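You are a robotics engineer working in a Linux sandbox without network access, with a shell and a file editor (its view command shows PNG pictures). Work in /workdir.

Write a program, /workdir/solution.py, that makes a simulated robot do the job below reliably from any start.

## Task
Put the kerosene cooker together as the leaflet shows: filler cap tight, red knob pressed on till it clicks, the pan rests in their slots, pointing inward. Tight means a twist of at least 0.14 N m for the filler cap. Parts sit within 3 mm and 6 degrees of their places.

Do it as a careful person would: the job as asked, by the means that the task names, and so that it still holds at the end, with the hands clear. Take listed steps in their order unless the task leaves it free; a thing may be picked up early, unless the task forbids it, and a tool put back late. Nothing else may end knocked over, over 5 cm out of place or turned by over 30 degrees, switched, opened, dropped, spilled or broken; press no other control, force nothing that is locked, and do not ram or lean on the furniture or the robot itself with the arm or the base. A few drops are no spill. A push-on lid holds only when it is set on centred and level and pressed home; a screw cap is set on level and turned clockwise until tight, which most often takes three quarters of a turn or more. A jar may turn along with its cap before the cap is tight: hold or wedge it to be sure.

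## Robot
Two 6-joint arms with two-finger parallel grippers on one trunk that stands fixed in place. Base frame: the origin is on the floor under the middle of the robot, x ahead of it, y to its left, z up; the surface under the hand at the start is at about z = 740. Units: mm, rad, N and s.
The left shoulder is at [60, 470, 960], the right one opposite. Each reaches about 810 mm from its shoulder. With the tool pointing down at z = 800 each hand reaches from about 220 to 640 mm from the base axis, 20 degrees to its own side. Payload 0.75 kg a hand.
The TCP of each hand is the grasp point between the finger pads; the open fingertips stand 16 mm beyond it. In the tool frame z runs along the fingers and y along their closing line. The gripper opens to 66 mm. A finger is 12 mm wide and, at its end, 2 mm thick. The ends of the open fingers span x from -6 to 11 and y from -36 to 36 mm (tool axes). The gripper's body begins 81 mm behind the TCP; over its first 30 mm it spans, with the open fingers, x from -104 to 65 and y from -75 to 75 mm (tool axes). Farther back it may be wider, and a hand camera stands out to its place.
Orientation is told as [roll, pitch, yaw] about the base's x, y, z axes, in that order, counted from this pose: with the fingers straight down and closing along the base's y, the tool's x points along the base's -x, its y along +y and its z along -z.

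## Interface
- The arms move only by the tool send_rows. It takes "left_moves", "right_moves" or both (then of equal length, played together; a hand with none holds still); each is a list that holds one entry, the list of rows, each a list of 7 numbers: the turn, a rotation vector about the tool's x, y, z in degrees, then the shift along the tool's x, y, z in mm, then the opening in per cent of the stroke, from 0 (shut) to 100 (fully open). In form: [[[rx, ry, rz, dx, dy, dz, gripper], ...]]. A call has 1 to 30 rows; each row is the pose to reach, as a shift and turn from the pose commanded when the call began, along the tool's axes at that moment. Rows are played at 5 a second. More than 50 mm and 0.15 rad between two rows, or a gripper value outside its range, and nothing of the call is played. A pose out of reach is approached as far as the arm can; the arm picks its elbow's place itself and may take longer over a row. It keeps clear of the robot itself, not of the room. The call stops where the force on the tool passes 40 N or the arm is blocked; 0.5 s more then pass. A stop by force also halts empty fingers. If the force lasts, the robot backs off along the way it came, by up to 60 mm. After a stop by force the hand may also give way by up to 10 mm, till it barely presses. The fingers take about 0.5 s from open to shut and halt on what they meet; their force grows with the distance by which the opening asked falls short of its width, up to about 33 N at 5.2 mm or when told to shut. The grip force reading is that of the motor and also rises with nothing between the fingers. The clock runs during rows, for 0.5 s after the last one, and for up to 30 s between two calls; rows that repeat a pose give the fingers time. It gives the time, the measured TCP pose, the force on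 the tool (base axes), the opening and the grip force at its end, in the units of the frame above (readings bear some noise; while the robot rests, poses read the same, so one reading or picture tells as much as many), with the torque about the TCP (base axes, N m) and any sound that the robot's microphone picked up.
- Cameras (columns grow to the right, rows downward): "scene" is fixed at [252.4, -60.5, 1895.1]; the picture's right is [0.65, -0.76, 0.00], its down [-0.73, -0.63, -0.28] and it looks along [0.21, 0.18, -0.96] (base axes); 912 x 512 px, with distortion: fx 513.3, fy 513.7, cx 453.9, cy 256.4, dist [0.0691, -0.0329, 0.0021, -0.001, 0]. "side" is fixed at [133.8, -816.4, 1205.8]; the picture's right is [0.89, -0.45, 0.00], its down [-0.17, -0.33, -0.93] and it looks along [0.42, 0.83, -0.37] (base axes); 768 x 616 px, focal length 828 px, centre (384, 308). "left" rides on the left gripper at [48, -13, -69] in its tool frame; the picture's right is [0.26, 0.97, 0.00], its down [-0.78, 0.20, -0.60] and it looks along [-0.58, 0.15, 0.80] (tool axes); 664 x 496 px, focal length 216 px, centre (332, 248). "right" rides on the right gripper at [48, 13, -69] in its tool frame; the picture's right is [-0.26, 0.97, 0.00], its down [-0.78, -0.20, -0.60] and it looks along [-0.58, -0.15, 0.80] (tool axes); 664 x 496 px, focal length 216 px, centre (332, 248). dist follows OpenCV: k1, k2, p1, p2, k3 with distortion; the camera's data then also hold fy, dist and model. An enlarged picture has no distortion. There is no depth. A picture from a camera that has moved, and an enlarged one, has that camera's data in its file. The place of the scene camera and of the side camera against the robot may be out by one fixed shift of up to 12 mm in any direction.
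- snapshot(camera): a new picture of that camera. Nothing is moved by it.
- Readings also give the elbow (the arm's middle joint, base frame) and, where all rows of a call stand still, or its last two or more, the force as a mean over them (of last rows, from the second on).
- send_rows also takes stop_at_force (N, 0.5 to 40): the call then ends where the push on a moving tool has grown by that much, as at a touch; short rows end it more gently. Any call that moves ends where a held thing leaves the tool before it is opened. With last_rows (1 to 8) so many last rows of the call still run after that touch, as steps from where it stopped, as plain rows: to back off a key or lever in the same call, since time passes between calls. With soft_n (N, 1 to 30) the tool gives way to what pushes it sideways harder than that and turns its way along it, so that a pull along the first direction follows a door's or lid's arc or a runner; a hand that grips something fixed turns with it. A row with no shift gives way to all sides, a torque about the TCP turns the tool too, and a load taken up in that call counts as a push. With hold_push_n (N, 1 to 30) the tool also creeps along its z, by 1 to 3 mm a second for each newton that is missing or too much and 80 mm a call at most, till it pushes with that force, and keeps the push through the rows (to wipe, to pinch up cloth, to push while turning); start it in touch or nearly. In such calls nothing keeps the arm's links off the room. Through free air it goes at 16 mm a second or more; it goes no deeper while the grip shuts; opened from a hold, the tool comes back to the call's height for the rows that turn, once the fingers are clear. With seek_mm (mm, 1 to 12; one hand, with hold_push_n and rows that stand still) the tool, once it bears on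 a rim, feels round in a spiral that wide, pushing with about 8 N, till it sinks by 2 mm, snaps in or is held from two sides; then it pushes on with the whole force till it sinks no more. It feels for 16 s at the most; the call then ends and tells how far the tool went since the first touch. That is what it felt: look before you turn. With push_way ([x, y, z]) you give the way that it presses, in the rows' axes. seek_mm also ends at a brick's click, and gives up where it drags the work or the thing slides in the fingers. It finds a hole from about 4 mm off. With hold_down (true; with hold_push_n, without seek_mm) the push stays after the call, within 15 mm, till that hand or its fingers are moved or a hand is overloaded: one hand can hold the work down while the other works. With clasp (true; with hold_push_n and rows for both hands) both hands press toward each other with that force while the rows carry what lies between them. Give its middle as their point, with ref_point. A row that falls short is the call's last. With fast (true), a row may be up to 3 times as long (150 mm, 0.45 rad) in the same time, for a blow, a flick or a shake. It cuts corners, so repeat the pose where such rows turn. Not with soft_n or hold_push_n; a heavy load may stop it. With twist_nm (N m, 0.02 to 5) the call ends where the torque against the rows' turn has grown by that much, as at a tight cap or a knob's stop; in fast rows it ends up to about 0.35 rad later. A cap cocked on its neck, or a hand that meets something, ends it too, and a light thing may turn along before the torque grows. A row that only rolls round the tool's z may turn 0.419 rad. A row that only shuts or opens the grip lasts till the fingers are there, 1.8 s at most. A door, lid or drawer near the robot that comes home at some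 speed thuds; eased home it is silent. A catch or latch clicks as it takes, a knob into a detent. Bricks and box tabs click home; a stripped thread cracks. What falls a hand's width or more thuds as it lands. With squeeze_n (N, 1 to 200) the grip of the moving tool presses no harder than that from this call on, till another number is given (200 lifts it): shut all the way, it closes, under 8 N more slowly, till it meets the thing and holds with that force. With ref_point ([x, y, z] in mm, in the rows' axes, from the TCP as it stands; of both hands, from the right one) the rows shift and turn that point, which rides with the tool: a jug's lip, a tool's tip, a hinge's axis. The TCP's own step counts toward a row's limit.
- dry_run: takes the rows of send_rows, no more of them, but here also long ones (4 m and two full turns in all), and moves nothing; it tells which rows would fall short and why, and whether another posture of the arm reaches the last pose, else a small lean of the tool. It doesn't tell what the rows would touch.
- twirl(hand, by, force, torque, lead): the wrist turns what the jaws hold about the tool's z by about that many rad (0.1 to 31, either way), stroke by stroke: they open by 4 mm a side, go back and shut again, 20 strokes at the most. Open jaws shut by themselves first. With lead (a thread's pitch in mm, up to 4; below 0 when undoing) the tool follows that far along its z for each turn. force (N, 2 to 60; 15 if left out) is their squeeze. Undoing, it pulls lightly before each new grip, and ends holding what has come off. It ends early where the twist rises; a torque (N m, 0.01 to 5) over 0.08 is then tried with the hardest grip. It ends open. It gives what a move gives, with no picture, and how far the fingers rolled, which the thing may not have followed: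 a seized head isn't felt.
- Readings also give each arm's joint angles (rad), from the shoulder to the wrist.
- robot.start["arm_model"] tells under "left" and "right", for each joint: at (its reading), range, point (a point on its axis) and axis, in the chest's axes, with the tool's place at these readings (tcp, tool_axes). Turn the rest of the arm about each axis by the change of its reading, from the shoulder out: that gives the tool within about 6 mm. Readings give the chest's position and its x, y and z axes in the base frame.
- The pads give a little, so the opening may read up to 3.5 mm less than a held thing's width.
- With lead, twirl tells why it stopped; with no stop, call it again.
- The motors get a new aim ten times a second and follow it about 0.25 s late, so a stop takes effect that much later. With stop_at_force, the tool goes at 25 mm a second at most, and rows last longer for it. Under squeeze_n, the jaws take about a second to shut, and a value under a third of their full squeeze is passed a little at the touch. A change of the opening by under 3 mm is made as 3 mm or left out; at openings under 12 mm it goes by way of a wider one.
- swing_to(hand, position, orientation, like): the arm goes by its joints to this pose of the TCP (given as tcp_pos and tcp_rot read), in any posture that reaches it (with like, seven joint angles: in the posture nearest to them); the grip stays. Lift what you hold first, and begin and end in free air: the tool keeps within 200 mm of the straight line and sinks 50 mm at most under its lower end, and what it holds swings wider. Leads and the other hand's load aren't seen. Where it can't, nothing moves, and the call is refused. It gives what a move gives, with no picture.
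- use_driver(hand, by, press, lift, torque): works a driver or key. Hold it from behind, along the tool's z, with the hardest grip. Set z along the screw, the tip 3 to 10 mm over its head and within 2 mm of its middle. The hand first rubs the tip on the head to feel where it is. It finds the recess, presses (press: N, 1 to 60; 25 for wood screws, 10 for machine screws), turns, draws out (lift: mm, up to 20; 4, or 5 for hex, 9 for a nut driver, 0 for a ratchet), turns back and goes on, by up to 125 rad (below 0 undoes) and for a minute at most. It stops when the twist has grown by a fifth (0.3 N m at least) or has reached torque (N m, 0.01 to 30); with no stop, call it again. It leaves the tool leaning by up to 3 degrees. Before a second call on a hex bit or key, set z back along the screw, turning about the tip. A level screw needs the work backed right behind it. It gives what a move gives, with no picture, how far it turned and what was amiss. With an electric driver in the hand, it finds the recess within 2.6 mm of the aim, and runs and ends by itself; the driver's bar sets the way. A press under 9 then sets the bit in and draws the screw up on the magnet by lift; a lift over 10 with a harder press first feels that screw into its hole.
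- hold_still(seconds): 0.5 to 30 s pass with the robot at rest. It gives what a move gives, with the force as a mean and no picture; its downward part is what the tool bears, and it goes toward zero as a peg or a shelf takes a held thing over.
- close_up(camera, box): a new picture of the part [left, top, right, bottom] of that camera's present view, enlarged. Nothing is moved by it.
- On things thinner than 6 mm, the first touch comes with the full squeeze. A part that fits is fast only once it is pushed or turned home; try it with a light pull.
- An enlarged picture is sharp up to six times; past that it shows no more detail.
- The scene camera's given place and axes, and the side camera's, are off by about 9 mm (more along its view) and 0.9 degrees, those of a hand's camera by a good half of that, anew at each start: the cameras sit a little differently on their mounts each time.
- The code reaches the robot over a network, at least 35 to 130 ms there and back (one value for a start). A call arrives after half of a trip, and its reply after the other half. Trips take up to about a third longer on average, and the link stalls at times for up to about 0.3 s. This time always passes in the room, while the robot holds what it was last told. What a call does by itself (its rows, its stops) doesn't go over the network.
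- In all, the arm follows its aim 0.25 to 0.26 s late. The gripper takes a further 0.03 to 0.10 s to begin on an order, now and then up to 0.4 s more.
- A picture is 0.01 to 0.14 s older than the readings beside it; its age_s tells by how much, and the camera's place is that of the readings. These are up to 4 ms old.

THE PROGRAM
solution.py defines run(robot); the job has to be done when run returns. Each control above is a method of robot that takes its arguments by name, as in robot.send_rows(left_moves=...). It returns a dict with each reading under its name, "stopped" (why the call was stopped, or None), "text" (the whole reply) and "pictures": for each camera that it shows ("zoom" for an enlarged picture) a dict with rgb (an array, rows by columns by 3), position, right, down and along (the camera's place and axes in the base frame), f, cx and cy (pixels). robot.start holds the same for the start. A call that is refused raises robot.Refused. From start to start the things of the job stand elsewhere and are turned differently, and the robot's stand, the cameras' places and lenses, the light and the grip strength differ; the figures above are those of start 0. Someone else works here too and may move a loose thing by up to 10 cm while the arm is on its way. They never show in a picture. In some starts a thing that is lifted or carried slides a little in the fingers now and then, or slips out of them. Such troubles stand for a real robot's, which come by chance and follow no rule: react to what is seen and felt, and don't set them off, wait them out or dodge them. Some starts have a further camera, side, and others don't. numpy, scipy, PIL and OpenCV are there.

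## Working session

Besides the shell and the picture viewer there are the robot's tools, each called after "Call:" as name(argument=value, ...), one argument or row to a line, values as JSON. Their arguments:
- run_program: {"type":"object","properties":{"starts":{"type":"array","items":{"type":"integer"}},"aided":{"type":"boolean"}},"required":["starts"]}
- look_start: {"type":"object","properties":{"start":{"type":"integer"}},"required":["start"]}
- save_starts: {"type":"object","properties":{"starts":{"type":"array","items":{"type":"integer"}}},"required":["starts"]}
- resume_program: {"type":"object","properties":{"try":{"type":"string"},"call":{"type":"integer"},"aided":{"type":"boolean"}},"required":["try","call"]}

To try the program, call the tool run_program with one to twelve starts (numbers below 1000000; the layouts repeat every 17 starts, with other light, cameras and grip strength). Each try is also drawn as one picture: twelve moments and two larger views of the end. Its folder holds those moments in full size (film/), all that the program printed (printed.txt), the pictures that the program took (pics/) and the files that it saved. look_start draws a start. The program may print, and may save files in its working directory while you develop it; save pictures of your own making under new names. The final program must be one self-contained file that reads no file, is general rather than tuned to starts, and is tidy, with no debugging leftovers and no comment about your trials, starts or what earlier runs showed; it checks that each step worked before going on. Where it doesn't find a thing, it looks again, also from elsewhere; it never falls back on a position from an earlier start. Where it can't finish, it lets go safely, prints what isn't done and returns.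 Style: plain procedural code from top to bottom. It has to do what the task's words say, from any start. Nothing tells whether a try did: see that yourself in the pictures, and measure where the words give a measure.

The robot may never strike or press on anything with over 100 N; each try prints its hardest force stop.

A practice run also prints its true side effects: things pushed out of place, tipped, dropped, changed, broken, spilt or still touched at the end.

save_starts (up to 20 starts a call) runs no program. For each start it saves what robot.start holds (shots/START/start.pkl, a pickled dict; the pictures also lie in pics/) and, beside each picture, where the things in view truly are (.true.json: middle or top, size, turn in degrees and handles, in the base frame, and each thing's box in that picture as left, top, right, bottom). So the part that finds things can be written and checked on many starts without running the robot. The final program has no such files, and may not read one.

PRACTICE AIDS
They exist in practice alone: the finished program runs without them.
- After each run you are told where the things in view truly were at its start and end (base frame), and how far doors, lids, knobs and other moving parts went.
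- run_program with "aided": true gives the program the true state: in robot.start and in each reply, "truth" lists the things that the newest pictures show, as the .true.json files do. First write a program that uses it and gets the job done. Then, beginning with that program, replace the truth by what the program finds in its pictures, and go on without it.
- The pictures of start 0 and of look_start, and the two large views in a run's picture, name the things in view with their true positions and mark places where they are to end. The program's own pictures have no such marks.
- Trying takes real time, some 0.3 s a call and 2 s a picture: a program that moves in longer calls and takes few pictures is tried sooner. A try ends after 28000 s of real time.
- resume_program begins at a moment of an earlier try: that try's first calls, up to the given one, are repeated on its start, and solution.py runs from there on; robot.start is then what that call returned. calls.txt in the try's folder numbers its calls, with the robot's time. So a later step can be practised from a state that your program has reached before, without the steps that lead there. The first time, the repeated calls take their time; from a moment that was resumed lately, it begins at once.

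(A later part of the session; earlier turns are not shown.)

```bash
cd /workdir && cat src/f_look.py src/g_plan.py
```

```text
# ---------------------------------------------------------------- looking with a hand camera

PADS = (2.3, 0, 11)


def finger_bodies(arm):
    return [(FINGERS[side], arm["mount"] @ shift(0, side * arm["width"] / 2)) for side in (-1, 1)]


def held_bodies(arm):
    return [(LOOSE_SHAPES[arm["holds"]["kind"]], arm["mount"] @ arm["holds"]["grip"])] if arm["holds"] else []


def view_of(arm):
    return arm["mount"] @ inv(tool_pose(arm))


def find_fingers(job, arm, picture):
    """Learn from the empty fingers how the camera sits on the hand."""
    others = bodies_of(standing(job), view_of(arm))
    result = fit(picture, finger_bodies(arm), others, arm["mount"] @ shift(z=-70), arm["mount doubt"])
    say("fingers", result["share"], result["step"] * (57, 57, 57, 1, 1, 1))  # DEBUG
    if result["share"].min() > 0.6:
        arm["mount"] = result["change"] @ arm["mount"]
        arm["mount doubt"] = inv(inv(arm["mount doubt"]) + 0.2 * result["gained"]) + spread(0.03, 0.15)


def find_grip(job, arm, picture):
    """Learn how the part sits in the fingers, allowing for a slide if it fits much worse than before."""
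    thing, others, pivot = arm["holds"], finger_bodies(arm) + bodies_of(standing(job), view_of(arm)), arm["mount"] @ shift(*PADS)
    best = fit(picture, held_bodies(arm), others, pivot, spread((1.5, 3, 2), (1.5, 0.7, 1.5)) / (10 if thing["fitted"] else 1))
    say("grip %.2f" % best["score"], best["step"] * (57, 57, 57, 1, 1, 1))  # DEBUG
    if best["score"] < max(0.75 * thing["fitted"], 0.42):
        slid = fit(picture, held_bodies(arm), others, pivot, spread((4, 15, 6), (6, 1, 6)))
        say("GRIP %.2f" % slid["score"], slid["step"] * (57, 57, 57, 1, 1, 1))  # DEBUG
        best = slid if slid["score"] > best["score"] + 0.08 else best
    if best["score"] < 0.3:
        raise Trouble(f"the {thing['name']} is not seen in the fingers")
    thing["grip"], thing["fitted"] = inv(arm["mount"]) @ best["change"] @ arm["mount"] @ thing["grip"], best["score"]


def locate(job, arm, picture, things, looseness):
    """Fit things to the picture, and share the mismatch between the arm's errors and the first thing's place."""
    basis, view = error_basis(arm, arm["joints"]), view_of(arm)
    carry = carry_of(inv(tool_pose(arm)) @ shift(*things[0]["pose"][:3, 3]))
    doubt = arm["doubt"] + np.diag(np.r_[0.0003 * FIXED_ERRORS ** 2, 0.3 * LOCAL_ERRORS ** 2])
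    prior = basis @ doubt @ basis.T + carry @ looseness @ carry.T
    others = finger_bodies(arm) + held_bodies(arm) + bodies_of(standing(job, but=things), view)
    result = fit(picture, bodies_of(things, view), others, arm["mount"], prior)
    say(things[0]["name"], len(things), "%.2f %d" % (result["score"], result["length"].sum()), result["step"] * (57, 57, 57, 1, 1, 1))  # DEBUG
    if result["score"] < 0.3 or result["length"].sum() < 40:
        return False
    pull, link = np.linalg.solve(prior, result["step"]), doubt @ basis.T
    arm["errors"] = arm["errors"] - link @ pull
    doubt = doubt - link @ np.linalg.solve(np.eye(6) + result["gained"] @ prior, result["gained"]) @ link.T
    arm["doubt"] = (doubt + doubt.T) / 2
    step, pose = looseness @ carry.T @ pull, things[0]["pose"]
    put(job, things[0], shift(*pose[:3, 3]) @ pose_of(step) @ frame(pose[:3, :3]))
    return True


def look(job, arm, target=None, doubtful=()):
    """Take a picture and learn from it where the hand is, how it holds its part and where the target stands."""
    picture = picture_of(job["robot"].snapshot(camera=arm["hand"])["pictures"][arm["hand"]])
    say("\nlook", job["robot"].n)  # DEBUG
    kept = kept_errors(arm, arm["joints"])
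    arm["errors"], arm["looked from"] = arm["errors"] * kept, arm["joints"]
    arm["doubt"] = arm["doubt"] * np.outer(kept, kept) + np.diag((1 - kept ** 2) * np.r_[FIXED_ERRORS, LOCAL_ERRORS] ** 2)
    if arm["holds"]:
        find_grip(job, arm, picture)
    else:
        find_fingers(job, arm, picture)
    group = [thing for thing in with_mounted(job, target) if not among(thing, doubtful)] if target else []
    landmarks = standing(job, but=[*group, *doubtful])
    if landmarks:
        locate(job, arm, picture, landmarks, spread(0, 0))
    remember(job, arm, picture)  # DEBUG
    if target:
        turn = target["kind"] in NOT_ROUND and not (target["kind"] == "ring" and arm["holds"])
        if not any(locate(job, arm, picture, group, spread((0, 0, turn * mm), (mm, mm, 0))) for mm in (2, 10)):
            raise Trouble(f"the {target['name']} is not where it was")
    remember(job, arm, picture)  # DEBUG
    return picture


def check_nose(job, arm, picture, rest):
    """Make sure which way a pan rest points, as from afar its two ends look alike."""
    view, poses = view_of(arm), (rest["pose"], rest["pose"] @ spin(np.pi))
    others = finger_bodies(arm) + bodies_of(standing(job, but=[rest]), view)
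    scores = [fit(picture, [(SHAPES["rest"], view @ pose)], others, view @ pose, spread((0, 0, 3), (3, 2, 0)))["score"] for pose in poses]
    say("nose", np.round(scores, 2).tolist())  # DEBUG
    if scores[1] > scores[0] + 0.03:
        rest["pose"] = poses[1]
        raise Trouble(f"the {rest['name']} points the other way")


def measure(job, arm, picture, thing):
    """Where a part that stands on the tank truly is, or None if it is not seen there."""
    view = view_of(arm)
    body = view @ thing["pose"]
    others = finger_bodies(arm) + held_bodies(arm) + bodies_of(standing(job, but=[thing]), view)
    result = fit(picture, [(SHAPES[thing["kind"]], body)], others, body, spread((2, 2, 3 * (thing["kind"] in NOT_ROUND)), (1.5, 1.5, 3)))
    say("measure %.2f" % result["score"], result["step"] * (57, 57, 57, 1, 1, 1))  # DEBUG
    return inv(view) @ result["change"] @ body if result["score"] > 0.3 else None


# ---------------------------------------------------------------- room to move

def box_points(outline, half_width, pitch=15):
    """Points on the faces of a prism, from its outline in the tool's x and z."""
    ring = np.vstack([np.linspace(a, b, int(norm(np.subtract(a, b)) / pitch) + 1, endpoint=False)
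                      for a, b in zip(outline, outline[1:] + outline[:1])])
    return np.array([(x, y, z) for x, z in ring for y in np.linspace(-half_width, half_width, int(2 * half_width / pitch) + 2)])


HAND_POINTS = np.vstack([
    box_points(oblong(-22, 22, -100, -70), 76), box_points(oblong(22, 36, -101, -94), 60),
    box_points(oblong(-26, 24, -215, -100), 24, 20), box_points(oblong(43, 67, -94, -70), 25),
    box_points([(-104, -100), (-26, -112), (-26, -148), (-114, -126)], 31)])
FINGER_POINTS = np.array([(x, y, z) for z, x0, x1, y1 in ((16, -2.4, 7.5, 1.7), (4, -6, 10, 6.6), (-10, -11, 13, 12.4),
                                                           (-25, -15, 16, 18.5), (-44, -23, 31, 28), (-60, -23, 30, 28))
                          for x in (x0, (x0 + x1) / 2, x1) for y in (y1 / 6, y1)])
COLUMNS = {kind: [(0, 0, FOOTPRINTS[kind], 2 * SHAPES[kind]["middle"][2])] for kind in SHAPES}
COLUMNS["ring"] = [(0, 0, 97, 13)]
COLUMNS["rest"] = [(x, 0, 7, 35) for x in np.linspace(-26, 26, 6)]
COLUMNS["tank"] = [(0, 0, 117, 48), (0, 0, 52, 90), (*NECK, 13, 82), (*PIN, 4, 74), (*PIN, 14, 61), (118, 0, 10, 61)] + [
    (95 * np.cos(a), 95 * np.sin(a), 11, 177) for a in np.radians(POSTS)]


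def columns_of(things):
    """Upright columns that cover the things: x, y, radius and the height of the top."""
    columns = [(*moved(thing["pose"], (x, y, 0))[:2], radius, thing["pose"][2, 3] + top)
               for thing in things for x, y, radius, top in COLUMNS[thing["kind"]]]
    return np.reshape(columns, (-1, 4))


def clearance(arm, tools, opening, columns, carried=np.zeros((0, 3))):
    """For a stack of tool poses, how far hand, forearm and carried points stay from columns, table, leaflet and stand."""
    fingers = np.vstack([(FINGER_POINTS + (0, opening / 2, 0)) * (1, side, 1) for side in (-1, 1)])
    points = np.vstack([fingers, carried, HAND_POINTS]) @ tools[:, :3, :3].transpose(0, 2, 1) + tools[:, None, :3, 3]
    wrists = tools[:, :3, 3] - arm["links"][2] * tools[:, :3, 2]
    back = unit(arm["shoulder"] - wrists)
    forearm = [wrists + along * back + aside * np.cross(back, UP) - (0, 0, 35 - along / 8)
               for along in range(0, 280, 20) for aside in (-30, -10, 10, 30)]
    x, y, z = np.concatenate([points, np.stack(forearm, 1)], 1).T
    room = np.minimum(off_leaflet(x, y, z), np.maximum(x - 185, z - 845))
    room[len(fingers):] = np.minimum(room, z - TABLE)[len(fingers):]
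    for middle_x, middle_y, radius, top in columns:
        room = np.minimum(room, np.maximum(np.hypot(x - middle_x, y - middle_y) - radius, z - top))
    return room.min(0)


def lifted(arm, pose, height):
    """The pose raised by so much, and leaning toward the shoulder or away from it as little as the joints ask."""
    axis, leans = unit(np.cross(pose[:3, 3] - arm["shoulder"], UP)), np.radians(np.arange(-60, 61, 2))
    poses = np.tile(shift(z=height) @ pose, (len(leans), 1, 1))
    poses[:, :3, :3] = rotation(np.outer(leans, axis)) @ pose[:3, :3]
    joints = true_joints(arm, poses)
    return poses[np.argmin(abs(joints - np.clip(joints, LOWEST, HIGHEST))[:, 1:5].sum(1) + 0.05 * abs(leans))]


def slid_by(thing):
    """How far a held part has sunk in the fingers."""
    return moved(inv(thing["grip"]), PADS)[2] - HOLDS[thing["kind"]][0][2]


def travel(job, arm, goal, opening=None, watchful=False):
    """Go up, across above everything, and down to the goal, with a new opening from the top on.

    If watchful, a part that has slid on the way up is not taken across.
    """
    start, columns = tool_pose(arm), columns_of(standing(job))
    carried = moved(arm["holds"]["grip"], SHAPES[arm["holds"]["kind"]]["corners"][::3]) if arm["holds"] else np.zeros((0, 3))
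    for height in np.arange(max(start[2, 3], goal[2, 3]), 1200, 15):
        first, last = [true_joints(arm, lifted(arm, pose, height - pose[2, 3])) for pose in (start, goal)]
        count = int(abs((last - first) * (16, 12, 12, 8, 8, 8)).max()) + 2
        across = [shift(*arm["errors"][18:21]) @ chain(arm, joints)[6] for joints in np.linspace(first, last, count)]
        fine = np.array([pose for a, b in zip(across, across[1:]) for pose in [a] + between(a, b, 15)])
        if clearance(arm, fine, max(arm["opening"], opening or 0), columns, carried).min() > 28:
            break
    up, down = [[lifted(arm, pose, rise) for rise in np.arange(height - pose[2, 3], 0, -25)[1:]] + [lifted(arm, pose, 0)]
                for pose in (start, goal)]
    for leg in np.array_split([lifted(arm, start, 0)] * (not up[1:]) + up[-2::-1], 2 if watchful and up[2:] else 1):
        drive(job, arm, [reading_for(arm, pose) for pose in leg])
        if watchful:
            look(job, arm)
            say("slid %.1f" % slid_by(arm["holds"]))  # DEBUG
            if slid_by(arm["holds"]) > 4:
                raise Trouble(f"the {arm['holds']['name']} slides in the fingers")
    arm["opening"] = opening or arm["opening"]
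    drive(job, arm, [reading_for(arm, pose) for pose in across + down])


def park(job, arm):
    """Take the arm out of the other's way and out of the scene camera's view."""
    side = np.sign(arm["shoulder"][1])
    goal = shift(300, 660 * side, 1070) @ spin(0.67 * side) @ spin(np.pi, (0, 1, 0))
    if norm(tool_pose(arm)[:3, 3] - goal[:3, 3]) > 60:
        travel(job, arm, goal)


def survey(job):
    """Find anew every thing that is in no hand, with the scene camera."""
    for arm in job["arms"].values():
        park(job, arm)
    picture = enlarged_picture(job, "scene", job["scene"])
    known = [(thing, thing["pose"]) for thing in standing(job) if thing["kind"] != "tank" and thing["seat"] is None]
    for thing in job["things"].values():
        thing["pose"] = None
    find_top(job, picture)
    find_tank(job, picture)
    for thing, pose in known:
        if judge(job, picture, model_of(job, thing), pose, spread((0, 0, 1), (2, 2, 0)))[0] > 0.25:
            thing["pose"] = pose
    find_missing(job, picture)
    job["scene"] = picture["view"]


def search_from_above(job):
    """Sweep the table with the hand cameras till every thing is found."""
    for arm in job["arms"].values():
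        side = np.sign(arm["shoulder"][1])
        for x, y, yaw in ((260, 100, 0.6), (290, 330, 0.3), (460, 400, 0.2), (450, 170, 0.5)):
            if missing_parts(job) or job["things"]["tank"]["pose"] is None:
                travel(job, arm, shift(x, side * y, 1000) @ spin(-side * yaw) @ spin(np.pi, (0, 1, 0)))
                look(job, arm)
                find_missing(job, dict(enlarged_picture(job, arm["hand"], view_of(arm)), fingers=finger_bodies(arm)))
        park(job, arm)


# ---------------------------------------------------------------- choosing grips and routes
# For each kind: the point between the pads in the part's frame, the width there, and the opening to come and go with.

HOLDS = {"cap": ((0, 0, 11), 34, 50), "knob": ((0, 0, 14), 22, 38), "narrow sleeve": ((0, 0, 55), 40, 58),
         "spreader": ((0, 0, 18.5), 13, 32), "wide sleeve": ((0, 0, 51), 58, 66), "drum": ((0, 46.6, 64), 3, 17),
         "ring": ((0, 70, 7.5), 48, 64), "rest": ((6, 0, 22), 10, 40), "tank": ((95, 0, 135), 17.6, 40)}

# For each kind: its seat on what bears it, and the heights above that seat at which it meets something on its way in.
SEATS = {"cap": shift(*NECK, 72), "knob": shift(*PIN, 62), "narrow sleeve": shift(z=79), "spreader": shift(z=68),
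         "wide sleeve": shift(z=79), "drum": shift(z=79), "ring": shift(z=165), "rest": shift(59, 0, 4)}
ENTRIES = {"cap": (10,), "knob": (12,), "narrow sleeve": (11,), "spreader": (7,), "wide sleeve": (92, 7), "drum": (92, 7),
           "ring": (12,), "rest": (14,)}
MARGINS = np.array([0.1, 0.05, 0.05, 0.1, 0.1, 0.15])


def grip_at(kind, place, flip, tilt):
    """The tool's pose in the part's frame: at a place round it, turned, and tilted about the closing line."""
    pads = (1.2, 0, 11) if kind == "cap" else PADS
    return spin(place) @ shift(*HOLDS[kind][0]) @ spin(flip) @ spin(np.pi + tilt, (0, 1, 0)) @ inv(shift(*pads))


def grips_for(kind):
    limit = {"ring": 30, "tank": 40}.get(kind, 48)
    tilts = np.radians([tilt for tilt in range(-48, 49, 8) if abs(tilt) <= limit])
    places = np.radians({"ring": range(0, 120, 10), "tank": POSTS}.get(kind, [0]))
    flips = (0, np.pi) if kind in NOT_ROUND + ("drum",) else (0,)
    return np.array([grip_at(kind, place, flip, tilt) for place in places for flip in flips for tilt in tilts])


def same_poses(kind, pose):
    """The poses at which the part looks as it does at this one."""
    return np.array([pose @ spin(np.radians(angle)) for angle in range(0, 360, {"ring": 120, "rest": 360}.get(kind, 15))])


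def starts_for(thing):
    """The poses in which a part may be taken, with their costs; a rest turns between the fingers when they close on it askew."""
    if thing["kind"] != "rest" or thing["seat"] is not None:
        return same_poses(thing["kind"], thing["pose"]), 0.0
    middle, skews = shift(*HOLDS["rest"][0]), np.radians([0, -15, 15, -30, 30, -42, 42])
    return np.array([thing["pose"] @ middle @ spin(skew) @ inv(middle) for skew in skews]), 4 * abs(skews)[:, None]


def seats_for(job, thing):
    """The poses at which the part may be put on."""
    things, kind, base = job["things"], thing["kind"], bearer_of(job, thing)["pose"]
    if kind == "cap":
        return base @ np.array([SEATS[kind], SEATS[kind] @ spin(np.pi)])
    if kind == "rest":
        slots = [base @ spin(angle) @ SEATS[kind] for angle in np.radians(SLOTS)]
        taken = [other["pose"] for other in things.values() if other["kind"] == kind and other["done"]]
        return np.array([slot for slot in slots if all(norm(slot - pose) > 30 for pose in taken)])
    return same_poses(kind, (things["narrow sleeve"]["pose"] if kind == "spreader" else base) @ SEATS[kind])


def rise_of(kind):
    """How far the hand has to rise from its grip till the fingertips are above the part."""
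    return 2 * SHAPES[kind]["middle"][2] - HOLDS[kind][0][2] + 7


def grip_costs(job, arm, thing, poses, grips, entry=0):
    """For each pose of a part and each grip, how awkward it is to work there; infinite where it cannot be done."""
    kind, tools = thing["kind"], (poses[:, None] @ grips).reshape(-1, 4, 4)
    joints = np.stack([true_joints(arm, shift(z=height) @ tools) for height in (0, max(rise_of(kind), entry) + 12)])
    spare = np.minimum(joints - LOWEST, HIGHEST - joints).min(0)
    tilt = np.arccos(np.clip(-tools[:, 2, 2], -1, 1))
    costs = 2 * tilt + 0.1 * abs(joints[0, :, 5]) + 4 * np.maximum(0.4 - spare[:, 2], 0)
    margin = max(1 - 0.4 * job["caution"], 0.2) if thing["grip"] is None else -0.3
    costs[(spare < margin * MARGINS).any(1) | (tilt > (0.1 if entry and kind == "cap" else 1))] = np.inf
    fine, columns = np.flatnonzero(np.isfinite(costs)), columns_of(standing(job, but=with_mounted(job, thing)))
    for some in np.array_split(fine, len(fine) // 200 + 1) if len(fine) else ():
        room = clearance(arm, tools[some], HOLDS[kind][2], columns)
        costs[some] += np.where(room > 2 * margin, 10 / (abs(room) + 2), np.inf)
    return costs.reshape(len(poses), len(grips))


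def plan_move(job, thing, goals, entry=0, extra=0.0):
    """The cheapest way to take a part to one of the goals, which may have extra costs."""
    plans = []
    for arm in job["arms"].values():
        if thing["grip"] is None:
            grips, (starts, skewed) = grips_for(thing["kind"]), starts_for(thing)
            taking = grip_costs(job, arm, thing, starts, grips) + skewed
        else:
            grips, starts = inv(thing["grip"])[None], [None]
            taking = np.array([[0 if arm["holds"] is thing else np.inf]])
        usable = np.flatnonzero(np.isfinite(taking.min(0)))
        if len(usable) and len(goals):
            costs = taking.min(0)[usable] + grip_costs(job, arm, thing, goals, grips[usable], entry) + np.reshape(extra, (-1, 1))
            goal, grip = np.unravel_index(costs.argmin(), costs.shape)
            plans.append({"cost": costs.min(), "arm": arm, "start": starts[taking[:, usable[grip]].argmin()],
                          "grip": grips[usable[grip]], "goal": goals[goal]})
    return min(plans, key=lambda plan: plan["cost"], default={"cost": np.inf})


def slots_in_reach(job, ring):
    """Whether the pan rests can be put into a ring at this pose."""
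    slots = np.array([ring @ spin(angle) @ SEATS["rest"] for angle in np.radians(SLOTS)])
    costs = [grip_costs(job, arm, new_thing("rest"), slots, grips_for("rest"), ENTRIES["rest"][0]) for arm in job["arms"].values()]
    return np.isfinite(costs).any((0, 2)).all()


def free_spots(job, thing, avoid=()):
    """Poses on the table, twelve at each place, where the part is clear of all things and of the columns to avoid."""
    grid = table_grid()[32:-32:12, ::10].reshape(-1, 3)
    size, room = FOOTPRINTS[thing["kind"]], off_leaflet(*grid.T)
    for x, y, radius, _ in [*columns_of(standing(job, but=[thing])), *avoid]:
        room = np.minimum(room, norm(grid[:, :2] - (x, y), axis=1) - radius)
    near = np.min([norm(grid[:, :2] - arm["shoulder"][:2], axis=1) for arm in job["arms"].values()], 0) < 620
    places = grid[near & (room > size + 28) & (inside_top(job, grid) > max(size + 8, 45)), :2]
    return np.reshape([on_table(*place, yaw) for place in places for yaw in np.radians(range(0, 360, 30))], (-1, 4, 4))


def plan_hand_over(job, thing, goals):
    """The cheapest way to set a part down where one of the hands can take it anew for the goals."""
    kind, spots = thing["kind"], free_spots(job, thing)
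    grips, onward = grips_for(kind), np.full(len(spots), np.inf)
    for arm in job["arms"].values():
        leaving = grip_costs(job, arm, thing, goals, grips, ENTRIES[kind][0]).min(0)
        usable = np.isfinite(leaving)
        if usable.any() and len(spots):
            onward = np.minimum(onward, (grip_costs(job, arm, thing, spots, grips[usable]) + leaving[usable]).min(1))
    if kind not in NOT_ROUND:
        onward = np.repeat(onward.reshape(-1, 12).min(1), 12)
    return plan_move(job, thing, spots[np.isfinite(onward)], extra=onward[np.isfinite(onward)])


def plan_aside(job, thing, place, distance, avoid=()):
    """The cheapest way to set a part down on a free spot at about this distance from a place."""
    spots = free_spots(job, thing, avoid)
    extra = abs(norm(spots[:, :2, 3] - place[:2], axis=1) - distance) / 80
    near = extra < extra.min(initial=9) + 3
    return plan_move(job, thing, spots[near], extra=extra[near])


# ---------------------------------------------------------------- choosing where the tank is to stand
# Here places and directions on the table are complex numbers.

TRAIL = 190.0
EASY_REACH = {"cap": 520, "knob": 560, "ring": 530, "rest": 505}


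def flat(point):
    return point[0] + 1j * point[1]


def stance_of(pose):
    return flat(pose[:, 3]), flat(pose[:, 0])


def towed(middle, facing, post, way):
    """Where the tank ends when the post at this angle is drawn along a straight way; it trails behind like a cart."""
    out = facing * np.exp(1j * post)
    off = np.angle(out * np.conj(way))
    turn = np.exp(1j * (2 * np.arctan(np.tan(off / 2) * np.exp(-abs(way) / TRAIL)) - off))
    return middle + way + HOLDS["tank"][0][0] * out * (1 - turn), facing * turn


def towed_pose(pose, post, way):
    middle, facing = towed(*stance_of(pose), post, way)
    return on_table(middle.real, middle.imag, np.angle(facing))


def strain(job, parts, middle, facing, caution):
    """How hard it is to put these parts on a tank that stands so; a drag counts about 1."""
    total = 0
    for thing in parts:
        kind, costs = thing["kind"], []
        seat = middle + facing * {"cap": flat(NECK), "knob": flat(PIN)}.get(kind, 0)
        for arm in job["arms"].values():
            shoulder = flat(arm["shoulder"])
            away = thing["pose"] is not None and abs(flat(thing["pose"][:, 3]) - shoulder) > (570 if kind == "cap" else 660)
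            beyond = np.maximum(abs(seat - shoulder) - EASY_REACH.get(kind, 560) + 25 * caution, 0)
            handing = (20 if kind == "ring" else 2.5) * (1 + 2 * caution)
            costs.append((beyond / 35) ** 3 * (1 if kind in ("cap", "knob") else 0.4) + away * handing)
        total = total + np.min(costs, 0)
    return total


def drags_from(job, middle, facing, loose):
    """All drags from this stance: post, way, stance reached, cost, and which of the loose things are in the way."""
    post, off, length = [grid.ravel() for grid in np.meshgrid(np.radians(POSTS), np.radians(range(-120, 121, 20)), range(40, 290, 30))]
    way = length * facing * np.exp(1j * (post + off))
    middles, facings = towed(middle, facing, post, way * np.linspace(0, 1, 7)[:, None])
    wrists = middles[::3] + facings[::3] * np.exp(1j * post) * np.reshape((95, 140, 185), (3, 1, 1))
    spans = np.array([abs(wrists - flat(arm["shoulder"])) for arm in job["arms"].values()])
    places = np.stack([middles[-1].real, middles[-1].imag], -1)
    fine = ((spans > 270) & (spans < 550)).all(2).any((0, 1)) & (inside_top(job, places) > 117) & (places[:, 0] < 590)
    middles, facings, length = middles[:, fine, None], facings[:, fine, None], length[fine]
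    spots, sizes = np.array([flat(thing["pose"][:, 3]) for thing in loose]), [FOOTPRINTS[thing["kind"]] for thing in loose]
    gaps = np.minimum(abs(middles - spots) - 117, abs(middles + facings * PIN[0] - spots) - 12) - sizes
    in_way = gaps[1:].min(0) < np.minimum(14 + length[:, None] / 15, gaps[0] - 1)
    return post[fine], way[fine], middles[-1, :, 0], facings[-1, :, 0], 0.7 + length / 300 + (off[fine] / 2) ** 2, in_way


def grip_for_drag(job, post, way):
    """The arm and the grip on this post that serve best all along the way, and the poses that the tank passes."""
    tank = job["things"]["tank"]
    passed = np.array([towed_pose(tank["pose"], post, way * part) for part in np.linspace(0, 1, 9)])
    grips = np.split(grips_for("tank"), 3)[np.argmin(abs(np.radians(POSTS) - post))]
    costs = np.array([grip_costs(job, arm, tank, passed[::4], grips).sum(0) for arm in job["arms"].values()])
    hand, grip = np.unravel_index(costs.argmin(), costs.shape)
    return {"cost": costs.min(), "arm": job["arms"][HANDS[hand]], "grip": grips[grip], "post": post, "way": way, "passed": passed}


def plan_drag(job, parts, caution):
    """The first of the drags that bring the tank within reach for these parts at the least cost; None where it is best left."""
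    tank = job["things"]["tank"]
    loose = standing(job, but=with_mounted(job, tank))
    tolls = np.array([thing["toll"] for thing in loose])
    queue, cheapest = [(0, 0, *stance_of(tank["pose"]), np.zeros(len(loose), bool), None)], {}
    best, best_drag, count = strain(job, parts, *stance_of(tank["pose"]), caution) - 0.6, None, 0
    while queue and queue[0][0] < best:
        cost, _, middle, facing, cleared, first = heappop(queue)
        total = cost + strain(job, parts, middle, facing, caution)
        if first and total < best and np.isfinite(grip_for_drag(job, *first[:2])["cost"]):
            best, best_drag = total, first
        posts, ways, middles, facings, costs, in_way = drags_from(job, middle, facing, loose)
        costs = cost + costs + (in_way & ~cleared) @ tolls
        for i in np.flatnonzero(costs < best):
            cell = (middles[i].real // 30, middles[i].imag // 30, np.angle(facings[i]) // 0.3)
            if costs[i] < cheapest.get(cell, np.inf) - 0.1:
                cheapest[cell], count = costs[i], count + 1
                heappush(queue, (costs[i], count, middles[i], facings[i], cleared | in_way[i], first or (posts[i], ways[i], in_way[i])))
    say("\ndrag total %.1f" % best, count)  # DEBUG
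    if best_drag is None:
        return None
    return dict(grip_for_drag(job, *best_drag[:2]), blockers=[thing for thing, hit in zip(loose, best_drag[2]) if hit])
```

```bash
cd /workdir && cat src/h_work.py src/i_mount.py dev/logger.py
```

```text
# ---------------------------------------------------------------- taking and setting down

def goal_of(arm, target, offset, height):
    """The tool's pose at which it, or the part that it holds, is at an offset from the target, and raised by the height."""
    pose = shift(z=height) @ (target["pose"] @ offset if target else offset)
    return pose @ inv(arm["holds"]["grip"]) if arm["holds"] else pose


def working_point(arm):
    return arm["holds"]["grip"][:3, 3] if arm["holds"] else PADS


def align(job, arm, target, offset, height, mm):
    """Move, look and correct till the hand is that near to its goal."""
    for attempt in range(6):
        settle(job, arm, goal_of(arm, target, offset, height), 0.8 * mm, working_point(arm))
        look(job, arm, target)
        miss, angle = miss_of(arm, goal_of(arm, target, offset, height), working_point(arm))
        say("miss", miss, "%.1f" % np.degrees(angle))  # DEBUG
        if norm(miss * (1, 1, 0.5)) < mm * (1 + attempt / 4) and angle < 0.015 * (1 + mm):
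            return
    raise Trouble(f"the {arm['hand']} hand does not come to its place")


def take(job, arm, thing, grip):
    """Close the fingers on a thing, with the tool at this pose in the thing's frame."""
    _, width, opening = HOLDS[thing["kind"]]
    rise = rise_of(thing["kind"])
    for other in job["arms"].values():
        if other is not arm:
            park(job, other)
    travel(job, arm, goal_of(arm, thing, grip, rise + 40), opening)
    picture = look(job, arm, thing)
    if thing["kind"] == "rest":
        check_nose(job, arm, picture, thing)
    align(job, arm, thing, grip, rise + 10, min((opening - width) / 4, 3))
    align(job, arm, thing, grip, 0, 1.6)
    set_opening(job, arm, 0)
    say("width", arm["width"])  # DEBUG
    if not holds_firmly(arm, thing):
        raise Trouble(f"the fingers missed the {thing['name']}")


def holds_firmly(arm, thing):
    width = HOLDS[thing["kind"]][1]
    return max(width - 5, 0.3) < arm["width"] < width + 4


def pick_up(job, thing, plan):
    arm, turn = plan["arm"], inv(thing["pose"]) @ plan["start"]
    take(job, arm, thing, turn @ plan["grip"])
    off = step_of(inv(tool_pose(arm)) @ thing["pose"] @ turn @ plan["grip"])
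    thing["grip"], thing["seat"], arm["holds"] = pose_of(off * (0, 1, 0, 1, 0, 1)) @ inv(plan["grip"]), None, thing
    thing["fitted"] = 0
    glide(job, arm, shift(z=rise_of(thing["kind"]) + 10) @ tool_pose(arm), 8)
    look(job, arm)


def release(job, arm, kind):
    """Open the fingers where they are, and rise above what they held."""
    drive(job, arm, [arm["joints"]])
    set_opening(job, arm, HOLDS[kind][2])
    glide(job, arm, lifted(arm, tool_pose(arm), rise_of(kind) + 12), 8)


def let_go(job, arm):
    thing = arm["holds"]
    thing["pose"], thing["grip"], arm["holds"] = tool_pose(arm) @ thing["grip"], None, None
    release(job, arm, thing["kind"])


def set_down(job, arm, spot):
    """Stand the held part on the table."""
    thing = arm["holds"]
    travel(job, arm, goal_of(arm, None, spot, 40))
    look(job, arm)
    align(job, arm, None, spot, 12, 4)
    creep(job, arm, goal_of(arm, None, spot, -2), working_point(arm), 4)
    let_go(job, arm)
    thing["pose"] = on_table(*thing["pose"][:2, 3], heading(thing["pose"]))
    look(job, arm, thing)


def move_part(job, thing, plan):
    """Take a part to another spot on the table."""
    if not np.isfinite(plan["cost"]):
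        raise Trouble(f"there is no way to move the {thing['name']}")
    say("\n==== move", thing["name"], plan["arm"]["hand"], plan["goal"][:2, 3])  # DEBUG
    if thing["grip"] is None:
        pick_up(job, thing, plan)
    set_down(job, plan["arm"], plan["goal"])


def nearest_shoulder(job, place):
    return min((arm["shoulder"] for arm in job["arms"].values()), key=lambda shoulder: norm(shoulder - place))


def drag_tank(job, drag):
    """Clear the way, then draw the tank along by a post, turning the hand as the tank turns."""
    tank, arm, grip = job["things"]["tank"], drag["arm"], drag["grip"]
    way = np.vstack([columns_of([dict(tank, pose=pose)]) for pose in drag["passed"]])
    for thing in drag["blockers"]:
        plan = plan_aside(job, thing, nearest_shoulder(job, thing["pose"][:3, 3]), 430, way)
        if not np.isfinite(plan["cost"]):
            thing["toll"] += 6
            return
        move_part(job, thing, plan)
    say("\n==== drag", arm["hand"], np.round(drag["way"]), drag["passed"][-1][:2, 3])  # DEBUG
    take(job, arm, tank, grip)
    goal, sag = flat(moved(drag["passed"][-1] @ grip, PADS)), arm["sag"]
    for _ in range(int(abs(drag["way"]) / 12) + 5):
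        pads = flat(moved(tool_pose(arm), PADS))
        if abs(goal - pads) < 8 or abs(pads - flat(moved(tank["pose"] @ grip, PADS))) > 7:
            break
        step = (goal - pads) * min(20 / abs(goal - pads), 1)
        glide(job, arm, towed_pose(tank["pose"], drag["post"], step) @ grip, 8)
        put(job, tank, towed_pose(tank["pose"], drag["post"], flat(moved(tool_pose(arm), PADS)) - pads))
        look(job, arm, tank)
        say("at", tank["pose"][:2, 3], "%.0f" % np.degrees(heading(tank["pose"])), step_of(inv(tank["pose"] @ grip) @ tool_pose(arm)) * (57, 57, 57, 1, 1, 1), arm["width"], arm["reply"][arm["hand"] + "_wrist_force"])  # DEBUG
    arm["sag"] = sag
    release(job, arm, "tank")
    look(job, arm, tank)


# ---------------------------------------------------------------- mounting
# For some kinds: the height above the seat to which the hand takes the part, and how much higher it may be let go.

LAST_WAY = {"cap": (4.5, 3.6), "knob": (3, 3.6), "ring": (0, 7), "rest": (0, 3.6)}


def insert(job, arm, bearer, seat):
    """Carry the held part to its seat and let it down; where it is held up on a rim, try again a little aside."""
    thing = arm["holds"]
    entries, (stop, drop) = ENTRIES[thing["kind"]], LAST_WAY.get(thing["kind"], (-1, 3.6))
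    travel(job, arm, goal_of(arm, bearer, seat, entries[0] + 40), watchful=True)
    look(job, arm, bearer)
    for height in entries[:-1]:
        align(job, arm, bearer, seat, height + 10, 2)
    for attempt in range(5):
        aim = shift(*min(attempt, 1.5) * np.array([np.cos(2.2 * attempt), np.sin(2.2 * attempt)])) @ seat
        align(job, arm, bearer, aim, entries[-1] + 9, 1.6)
        creep(job, arm, goal_of(arm, bearer, aim, stop), working_point(arm), 1.2)
        look(job, arm, bearer)
        above = -miss_of(arm, goal_of(arm, bearer, aim, stop), working_point(arm))[0][2]
        say("\nabove %.1f" % above, tr(job["robot"], thing["kind"].split()[0]) * int(above > 3.6))  # DEBUG
        if above < drop:
            return
    raise Trouble(f"the {thing['name']} does not go down")


def screw_down(job, arm, cap, offset):
    """Turn the cap clockwise, in strokes that keep the hand clear of the posts, till the twist rises twice running."""
    middle, stops = arm["aim"], 0
    for stroke in range(24):
        stopped = send(job, arm, between(arm["aim"], middle @ spin(0.6), 5), twist_nm=0.2)
        stops = stops + 1 if "torque" in str(stopped) else 0
        say("stroke", stroke, stops, arm["width"], arm["reply"][arm["hand"] + "_wrist_torque"][2])  # DEBUG
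        if not holds_firmly(arm, cap):
            raise Trouble("the cap left the fingers")
        if stops == 2:
            return True
        set_opening(job, arm, HOLDS["cap"][2])
        send(job, arm, between(arm["aim"], middle @ spin(-0.6), 5, 0.14))
        put(job, cap, shift(z=-np.clip(cap["seat"][2, 3] - SEATS["cap"][2, 3], 0, 0.38)) @ cap["pose"])
        if stroke % 2:
            align(job, arm, job["things"]["tank"], offset @ spin(-0.6), 1, 2)
            drive(job, arm, [arm["joints"]])
            middle = arm["aim"] @ spin(0.6)
        set_opening(job, arm, 0)
    return False


def press_home(job, arm, knob):
    """Press on the knob with the shut fingertips, harder and harder, till it clicks."""
    tip, sag = (2.5, 0, 16), arm["sag"]
    pose = shift(*moved(knob["pose"], (0, 0, 22))) @ frame(tool_pose(arm)[:3, :3]) @ inv(shift(*tip))
    set_opening(job, arm, 0)
    settle(job, arm, shift(z=12) @ pose, 1.5, tip)
    creep(job, arm, shift(z=3) @ pose, tip, 1.5)
    for force in range(8, 31, 2):
        if "snap" not in job["heard"]:
            press(job, arm, tip, force)
            say("press", arm["reply"][arm["hand"] + "_wrist_force"], miss_of(arm, pose, tip)[0])  # DEBUG
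    arm["sag"] = sag
    glide(job, arm, lifted(arm, tool_pose(arm), 20), 8)
    set_opening(job, arm, 66)
    return "snap" in job["heard"]


def sits_right(job, arm, thing, seat):
    """Look at a part that was put on, and note how it truly sits; tells whether that is as it should."""
    bearer = bearer_of(job, thing)
    picture = look(job, arm, bearer, doubtful=with_mounted(job, thing))
    put(job, thing, bearer["pose"] @ seat)
    pose = measure(job, arm, picture, thing)
    if pose is None:
        thing["seat"] = thing["pose"] = None
        raise Trouble(f"the {thing['name']} is not seen on its seat")
    off = step_of(inv(thing["pose"]) @ pose)
    say("\nSEATED", thing["name"], off * (57, 57, 57, 1, 1, 1))  # DEBUG
    right = norm(off[:2]) < min(2.3 / FOOTPRINTS[thing["kind"]], 0.08) and abs(off[2]) < 0.09 and norm(off[3:5]) < 3 and off[5] < 2.5
    put(job, thing, thing["pose"] @ pose_of(off * ((0, 0, 1, 1, 1, 0) if right else 1)))
    return right


def mount(job, thing, plan):
    """Pick a part up, put it on, make it fast and check it; a cap that is on its neck already is only tightened."""
    bearer, arm, kind, job["heard"] = bearer_of(job, thing), plan["arm"], thing["kind"], ""
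    say("\n==== mount", thing["name"], arm["hand"], "%.1f" % plan["cost"], "tilt %.0f" % np.degrees(np.arccos(min(1, -plan["grip"][2, 2]))))  # DEBUG
    if kind == "cap" and thing["seat"] is not None:
        seat = inv(bearer["pose"]) @ plan["goal"]
        take(job, arm, thing, inv(thing["pose"]) @ plan["goal"] @ plan["grip"])
    else:
        pick_up(job, thing, plan)
        plan = plan_move(job, thing, seats_for(job, thing), ENTRIES[kind][0])
        if not np.isfinite(plan["cost"]):
            raise Trouble(f"the {thing['name']} sits awry in the fingers")
        seat = inv(bearer["pose"]) @ plan["goal"]
        insert(job, arm, bearer, seat)
        thing["pose"], thing["grip"], arm["holds"] = shift(z=6 * (kind == "cap")) @ bearer["pose"] @ seat, None, None
        thing["seat"] = inv(job["things"]["tank"]["pose"]) @ thing["pose"]
    fast = kind != "cap" or screw_down(job, arm, thing, seat @ grip_at("cap", 0, 0, 0))
    release(job, arm, kind)
    if kind == "knob":
        fast = press_home(job, arm, thing)
    thing["done"] = sits_right(job, arm, thing, seat) and fast


# ---------------------------------------------------------------- the job

def advance(job, thing):
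    """Do the next thing that this part needs: bring the tank within reach, hand the part over, or mount it."""
    things = job["things"]
    stage = PARTS[:6] if thing["name"] in PARTS[:6] else PARTS[6:]
    if things["ring"]["seat"] is None:
        drag = plan_drag(job, [things[name] for name in stage if not things[name]["done"]], job["caution"])
        if drag:
            return drag_tank(job, drag)
    goals = seats_for(job, thing)
    if thing["kind"] == "ring" and job["caution"] < 3 and not slots_in_reach(job, goals[0]):
        job["caution"] += 1
        return None
    plan = plan_move(job, thing, goals, ENTRIES[thing["kind"]][0])
    if np.isfinite(plan["cost"]):
        job["caution"] = 0
        return mount(job, thing, plan)
    plan = plan_hand_over(job, thing, goals)
    if not np.isfinite(plan["cost"]):
        job["caution"] += 1
        plan = plan_aside(job, thing, nearest_shoulder(job, goals[0, :3, 3]), 430)
    return move_part(job, thing, plan)


def free_hands(job):
    """Stand on the table what the hands still hold, and open them."""
    for arm in job["arms"].values():
        thing, arm["sag"] = arm["holds"], np.zeros(6)
        if thing and holds_firmly(arm, thing):
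            move_part(job, thing, plan_aside(job, thing, (tool_pose(arm) @ thing["grip"])[:3, 3], 0))
        elif thing:
            thing["pose"] = thing["grip"] = arm["holds"] = None
        if arm["opening"] == 0:
            set_opening(job, arm, arm["width"] + 16)


def take_stock(job, thing):
    """Free the hands and find everything anew, from above too if something is hidden."""
    free_hands(job)
    survey(job)
    search_from_above(job)
    for needed in (job["things"]["tank"], thing):
        if needed["pose"] is None:
            raise Trouble(f"the {needed['name']} is not to be found")


def run(robot):
    robot = Logged(robot)  # DEBUG
    job = {"robot": robot, "scene": None, "heard": "", "caution": 0, "arms": {hand: new_arm(robot.start, hand) for hand in HANDS},
           "things": {name: new_thing(name) for name in ("tank",) + PARTS}}
    unsure = True
    if RESUME: job = resumed(robot, *RESUME)  # DEBUG
    for _ in range(60):
        thing = next((job["things"][name] for name in PARTS if not job["things"][name]["done"]), None)
        if thing is None:
            break
        try:
            if unsure or thing["pose"] is None:
                take_stock(job, thing)
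            checkpoint(job); robot.save()  # DEBUG
            unsure = False
            advance(job, thing)
        except (Trouble, robot.Refused) as trouble:
            print(f"{thing['name']}: {trouble}")
            say("\nTROUBLE", robot.n, trouble)  # DEBUG
            unsure = True
            if debug_stop(job): return  # DEBUG
    for arm in job["arms"].values():
        park(job, arm)
    robot.save()  # DEBUG
    print("not done:", [name for name in PARTS if not job["things"][name]["done"]])
import pickle, time
np.set_printoptions(suppress=True,precision=1,linewidth=250)
SAID=open('said.txt','w'); LOOKS={}
def say(*a): print(*a,end=' | ',file=SAID,flush=True)
def remember(job,arm,picture):
    v=view_of(arm); LOOKS[job['robot'].n]=dict(hand=arm['hand'],view=v,mount=arm['mount'],width=arm['width'],tool=tool_pose(arm),read=arm['read'],held=(arm['holds']['kind'],arm['holds']['grip']) if arm['holds'] else None,things=[(t['kind'],t['pose']) for t in standing(job)])
class Logged:
    def __init__(s,robot): s.robot=robot; s.start=robot.start if 'left' in robot.start['pictures'] and 'right' in robot.start['pictures'] else pickle.load(open('/workdir/shots/15/start.pkl','rb')); s.Refused=robot.Refused; s.log=[]; s.r=robot.start; s.truth=robot.start.get('truth'); s.tag=None; s.n=0; ROBOT.append(s)
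    def __getattr__(s,name):
        def call(**k):
            r=getattr(s.robot,name)(**k); s.n+=1
            if 't' in r: s.r=r
            if r.get('truth'): s.truth=r['truth']
            for key in r:
                if 'sound' in key or 'heard' in key or 'micro' in key: say('SOUND',s.n,key,r[key])
            if r.get('stopped'): say('STOP',s.n,r['stopped'])
            s.log.append(dict(n=s.n,name=name,tag=s.tag,args=k,reply={a:b for a,b in r.items() if a!='pictures'},pics={c:{a:b for a,b in p.items() if a!='rgb'} for c,p in r['pictures'].items()}))
            return r
        return call
    def save(s): pickle.dump(s.log,open('log.pkl','wb')); pickle.dump(LOOKS,open('looks.pkl','wb'))
def new_job(robot):
    return {'robot':robot,'scene':None,'heard':'','arms':{h:new_arm(robot.start,h) for h in HANDS},'things':{n:new_thing(n) for n in ('tank',)+PARTS}}
import copy,traceback
STATES={}
def checkpoint(job):
    STATES[job['robot'].n+job.get('base',0)]=copy.deepcopy({k:(v if k!='arms' else {h:dict(a,reply=None) for h,a in v.items()}) for k,v in job.items() if k!='robot'}); pickle.dump(STATES,open('states.pkl','wb')); say('\nCHECKPOINT',job['robot'].n+job.get('base',0))
def resumed(robot,run,n):
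    import glob
    job=pickle.load(open(glob.glob('/workdir/runs/'+run+'*/states.pkl')[0],'rb'))[n]; job['robot']=robot; job['base']=n; job.setdefault('heard',''); [take_reading(a,robot.robot.start) for a in job['arms'].values() if a['hand']+'_tcp_pos' in robot.robot.start]; return job
def tr(robot,word): return [(t['centre'],t['yaw'],t['tilt'],t['foot_top_z']) for t in robot.truth or [] if word in t['name']]
def rep(r): say({k:v for k,v in r.items() if k not in('pictures','text','truth') and not k.startswith(('left','chest')) and 'joint' not in k and 'elbow' not in k})

TROUBLES=[0]
def debug_stop(job):
    TROUBLES[0]+=1; job['robot'].save(); return TROUBLES[0]>=MAXTROUBLES
VERB=False
_run=run
def run(robot):
    try: _run(robot)
    except Exception:
        say('\nTROUBLE CRASH',traceback.format_exc()[-300:].replace('\n',' ')); print(traceback.format_exc()); ROBOT[0].save()
ROBOT=[]
```

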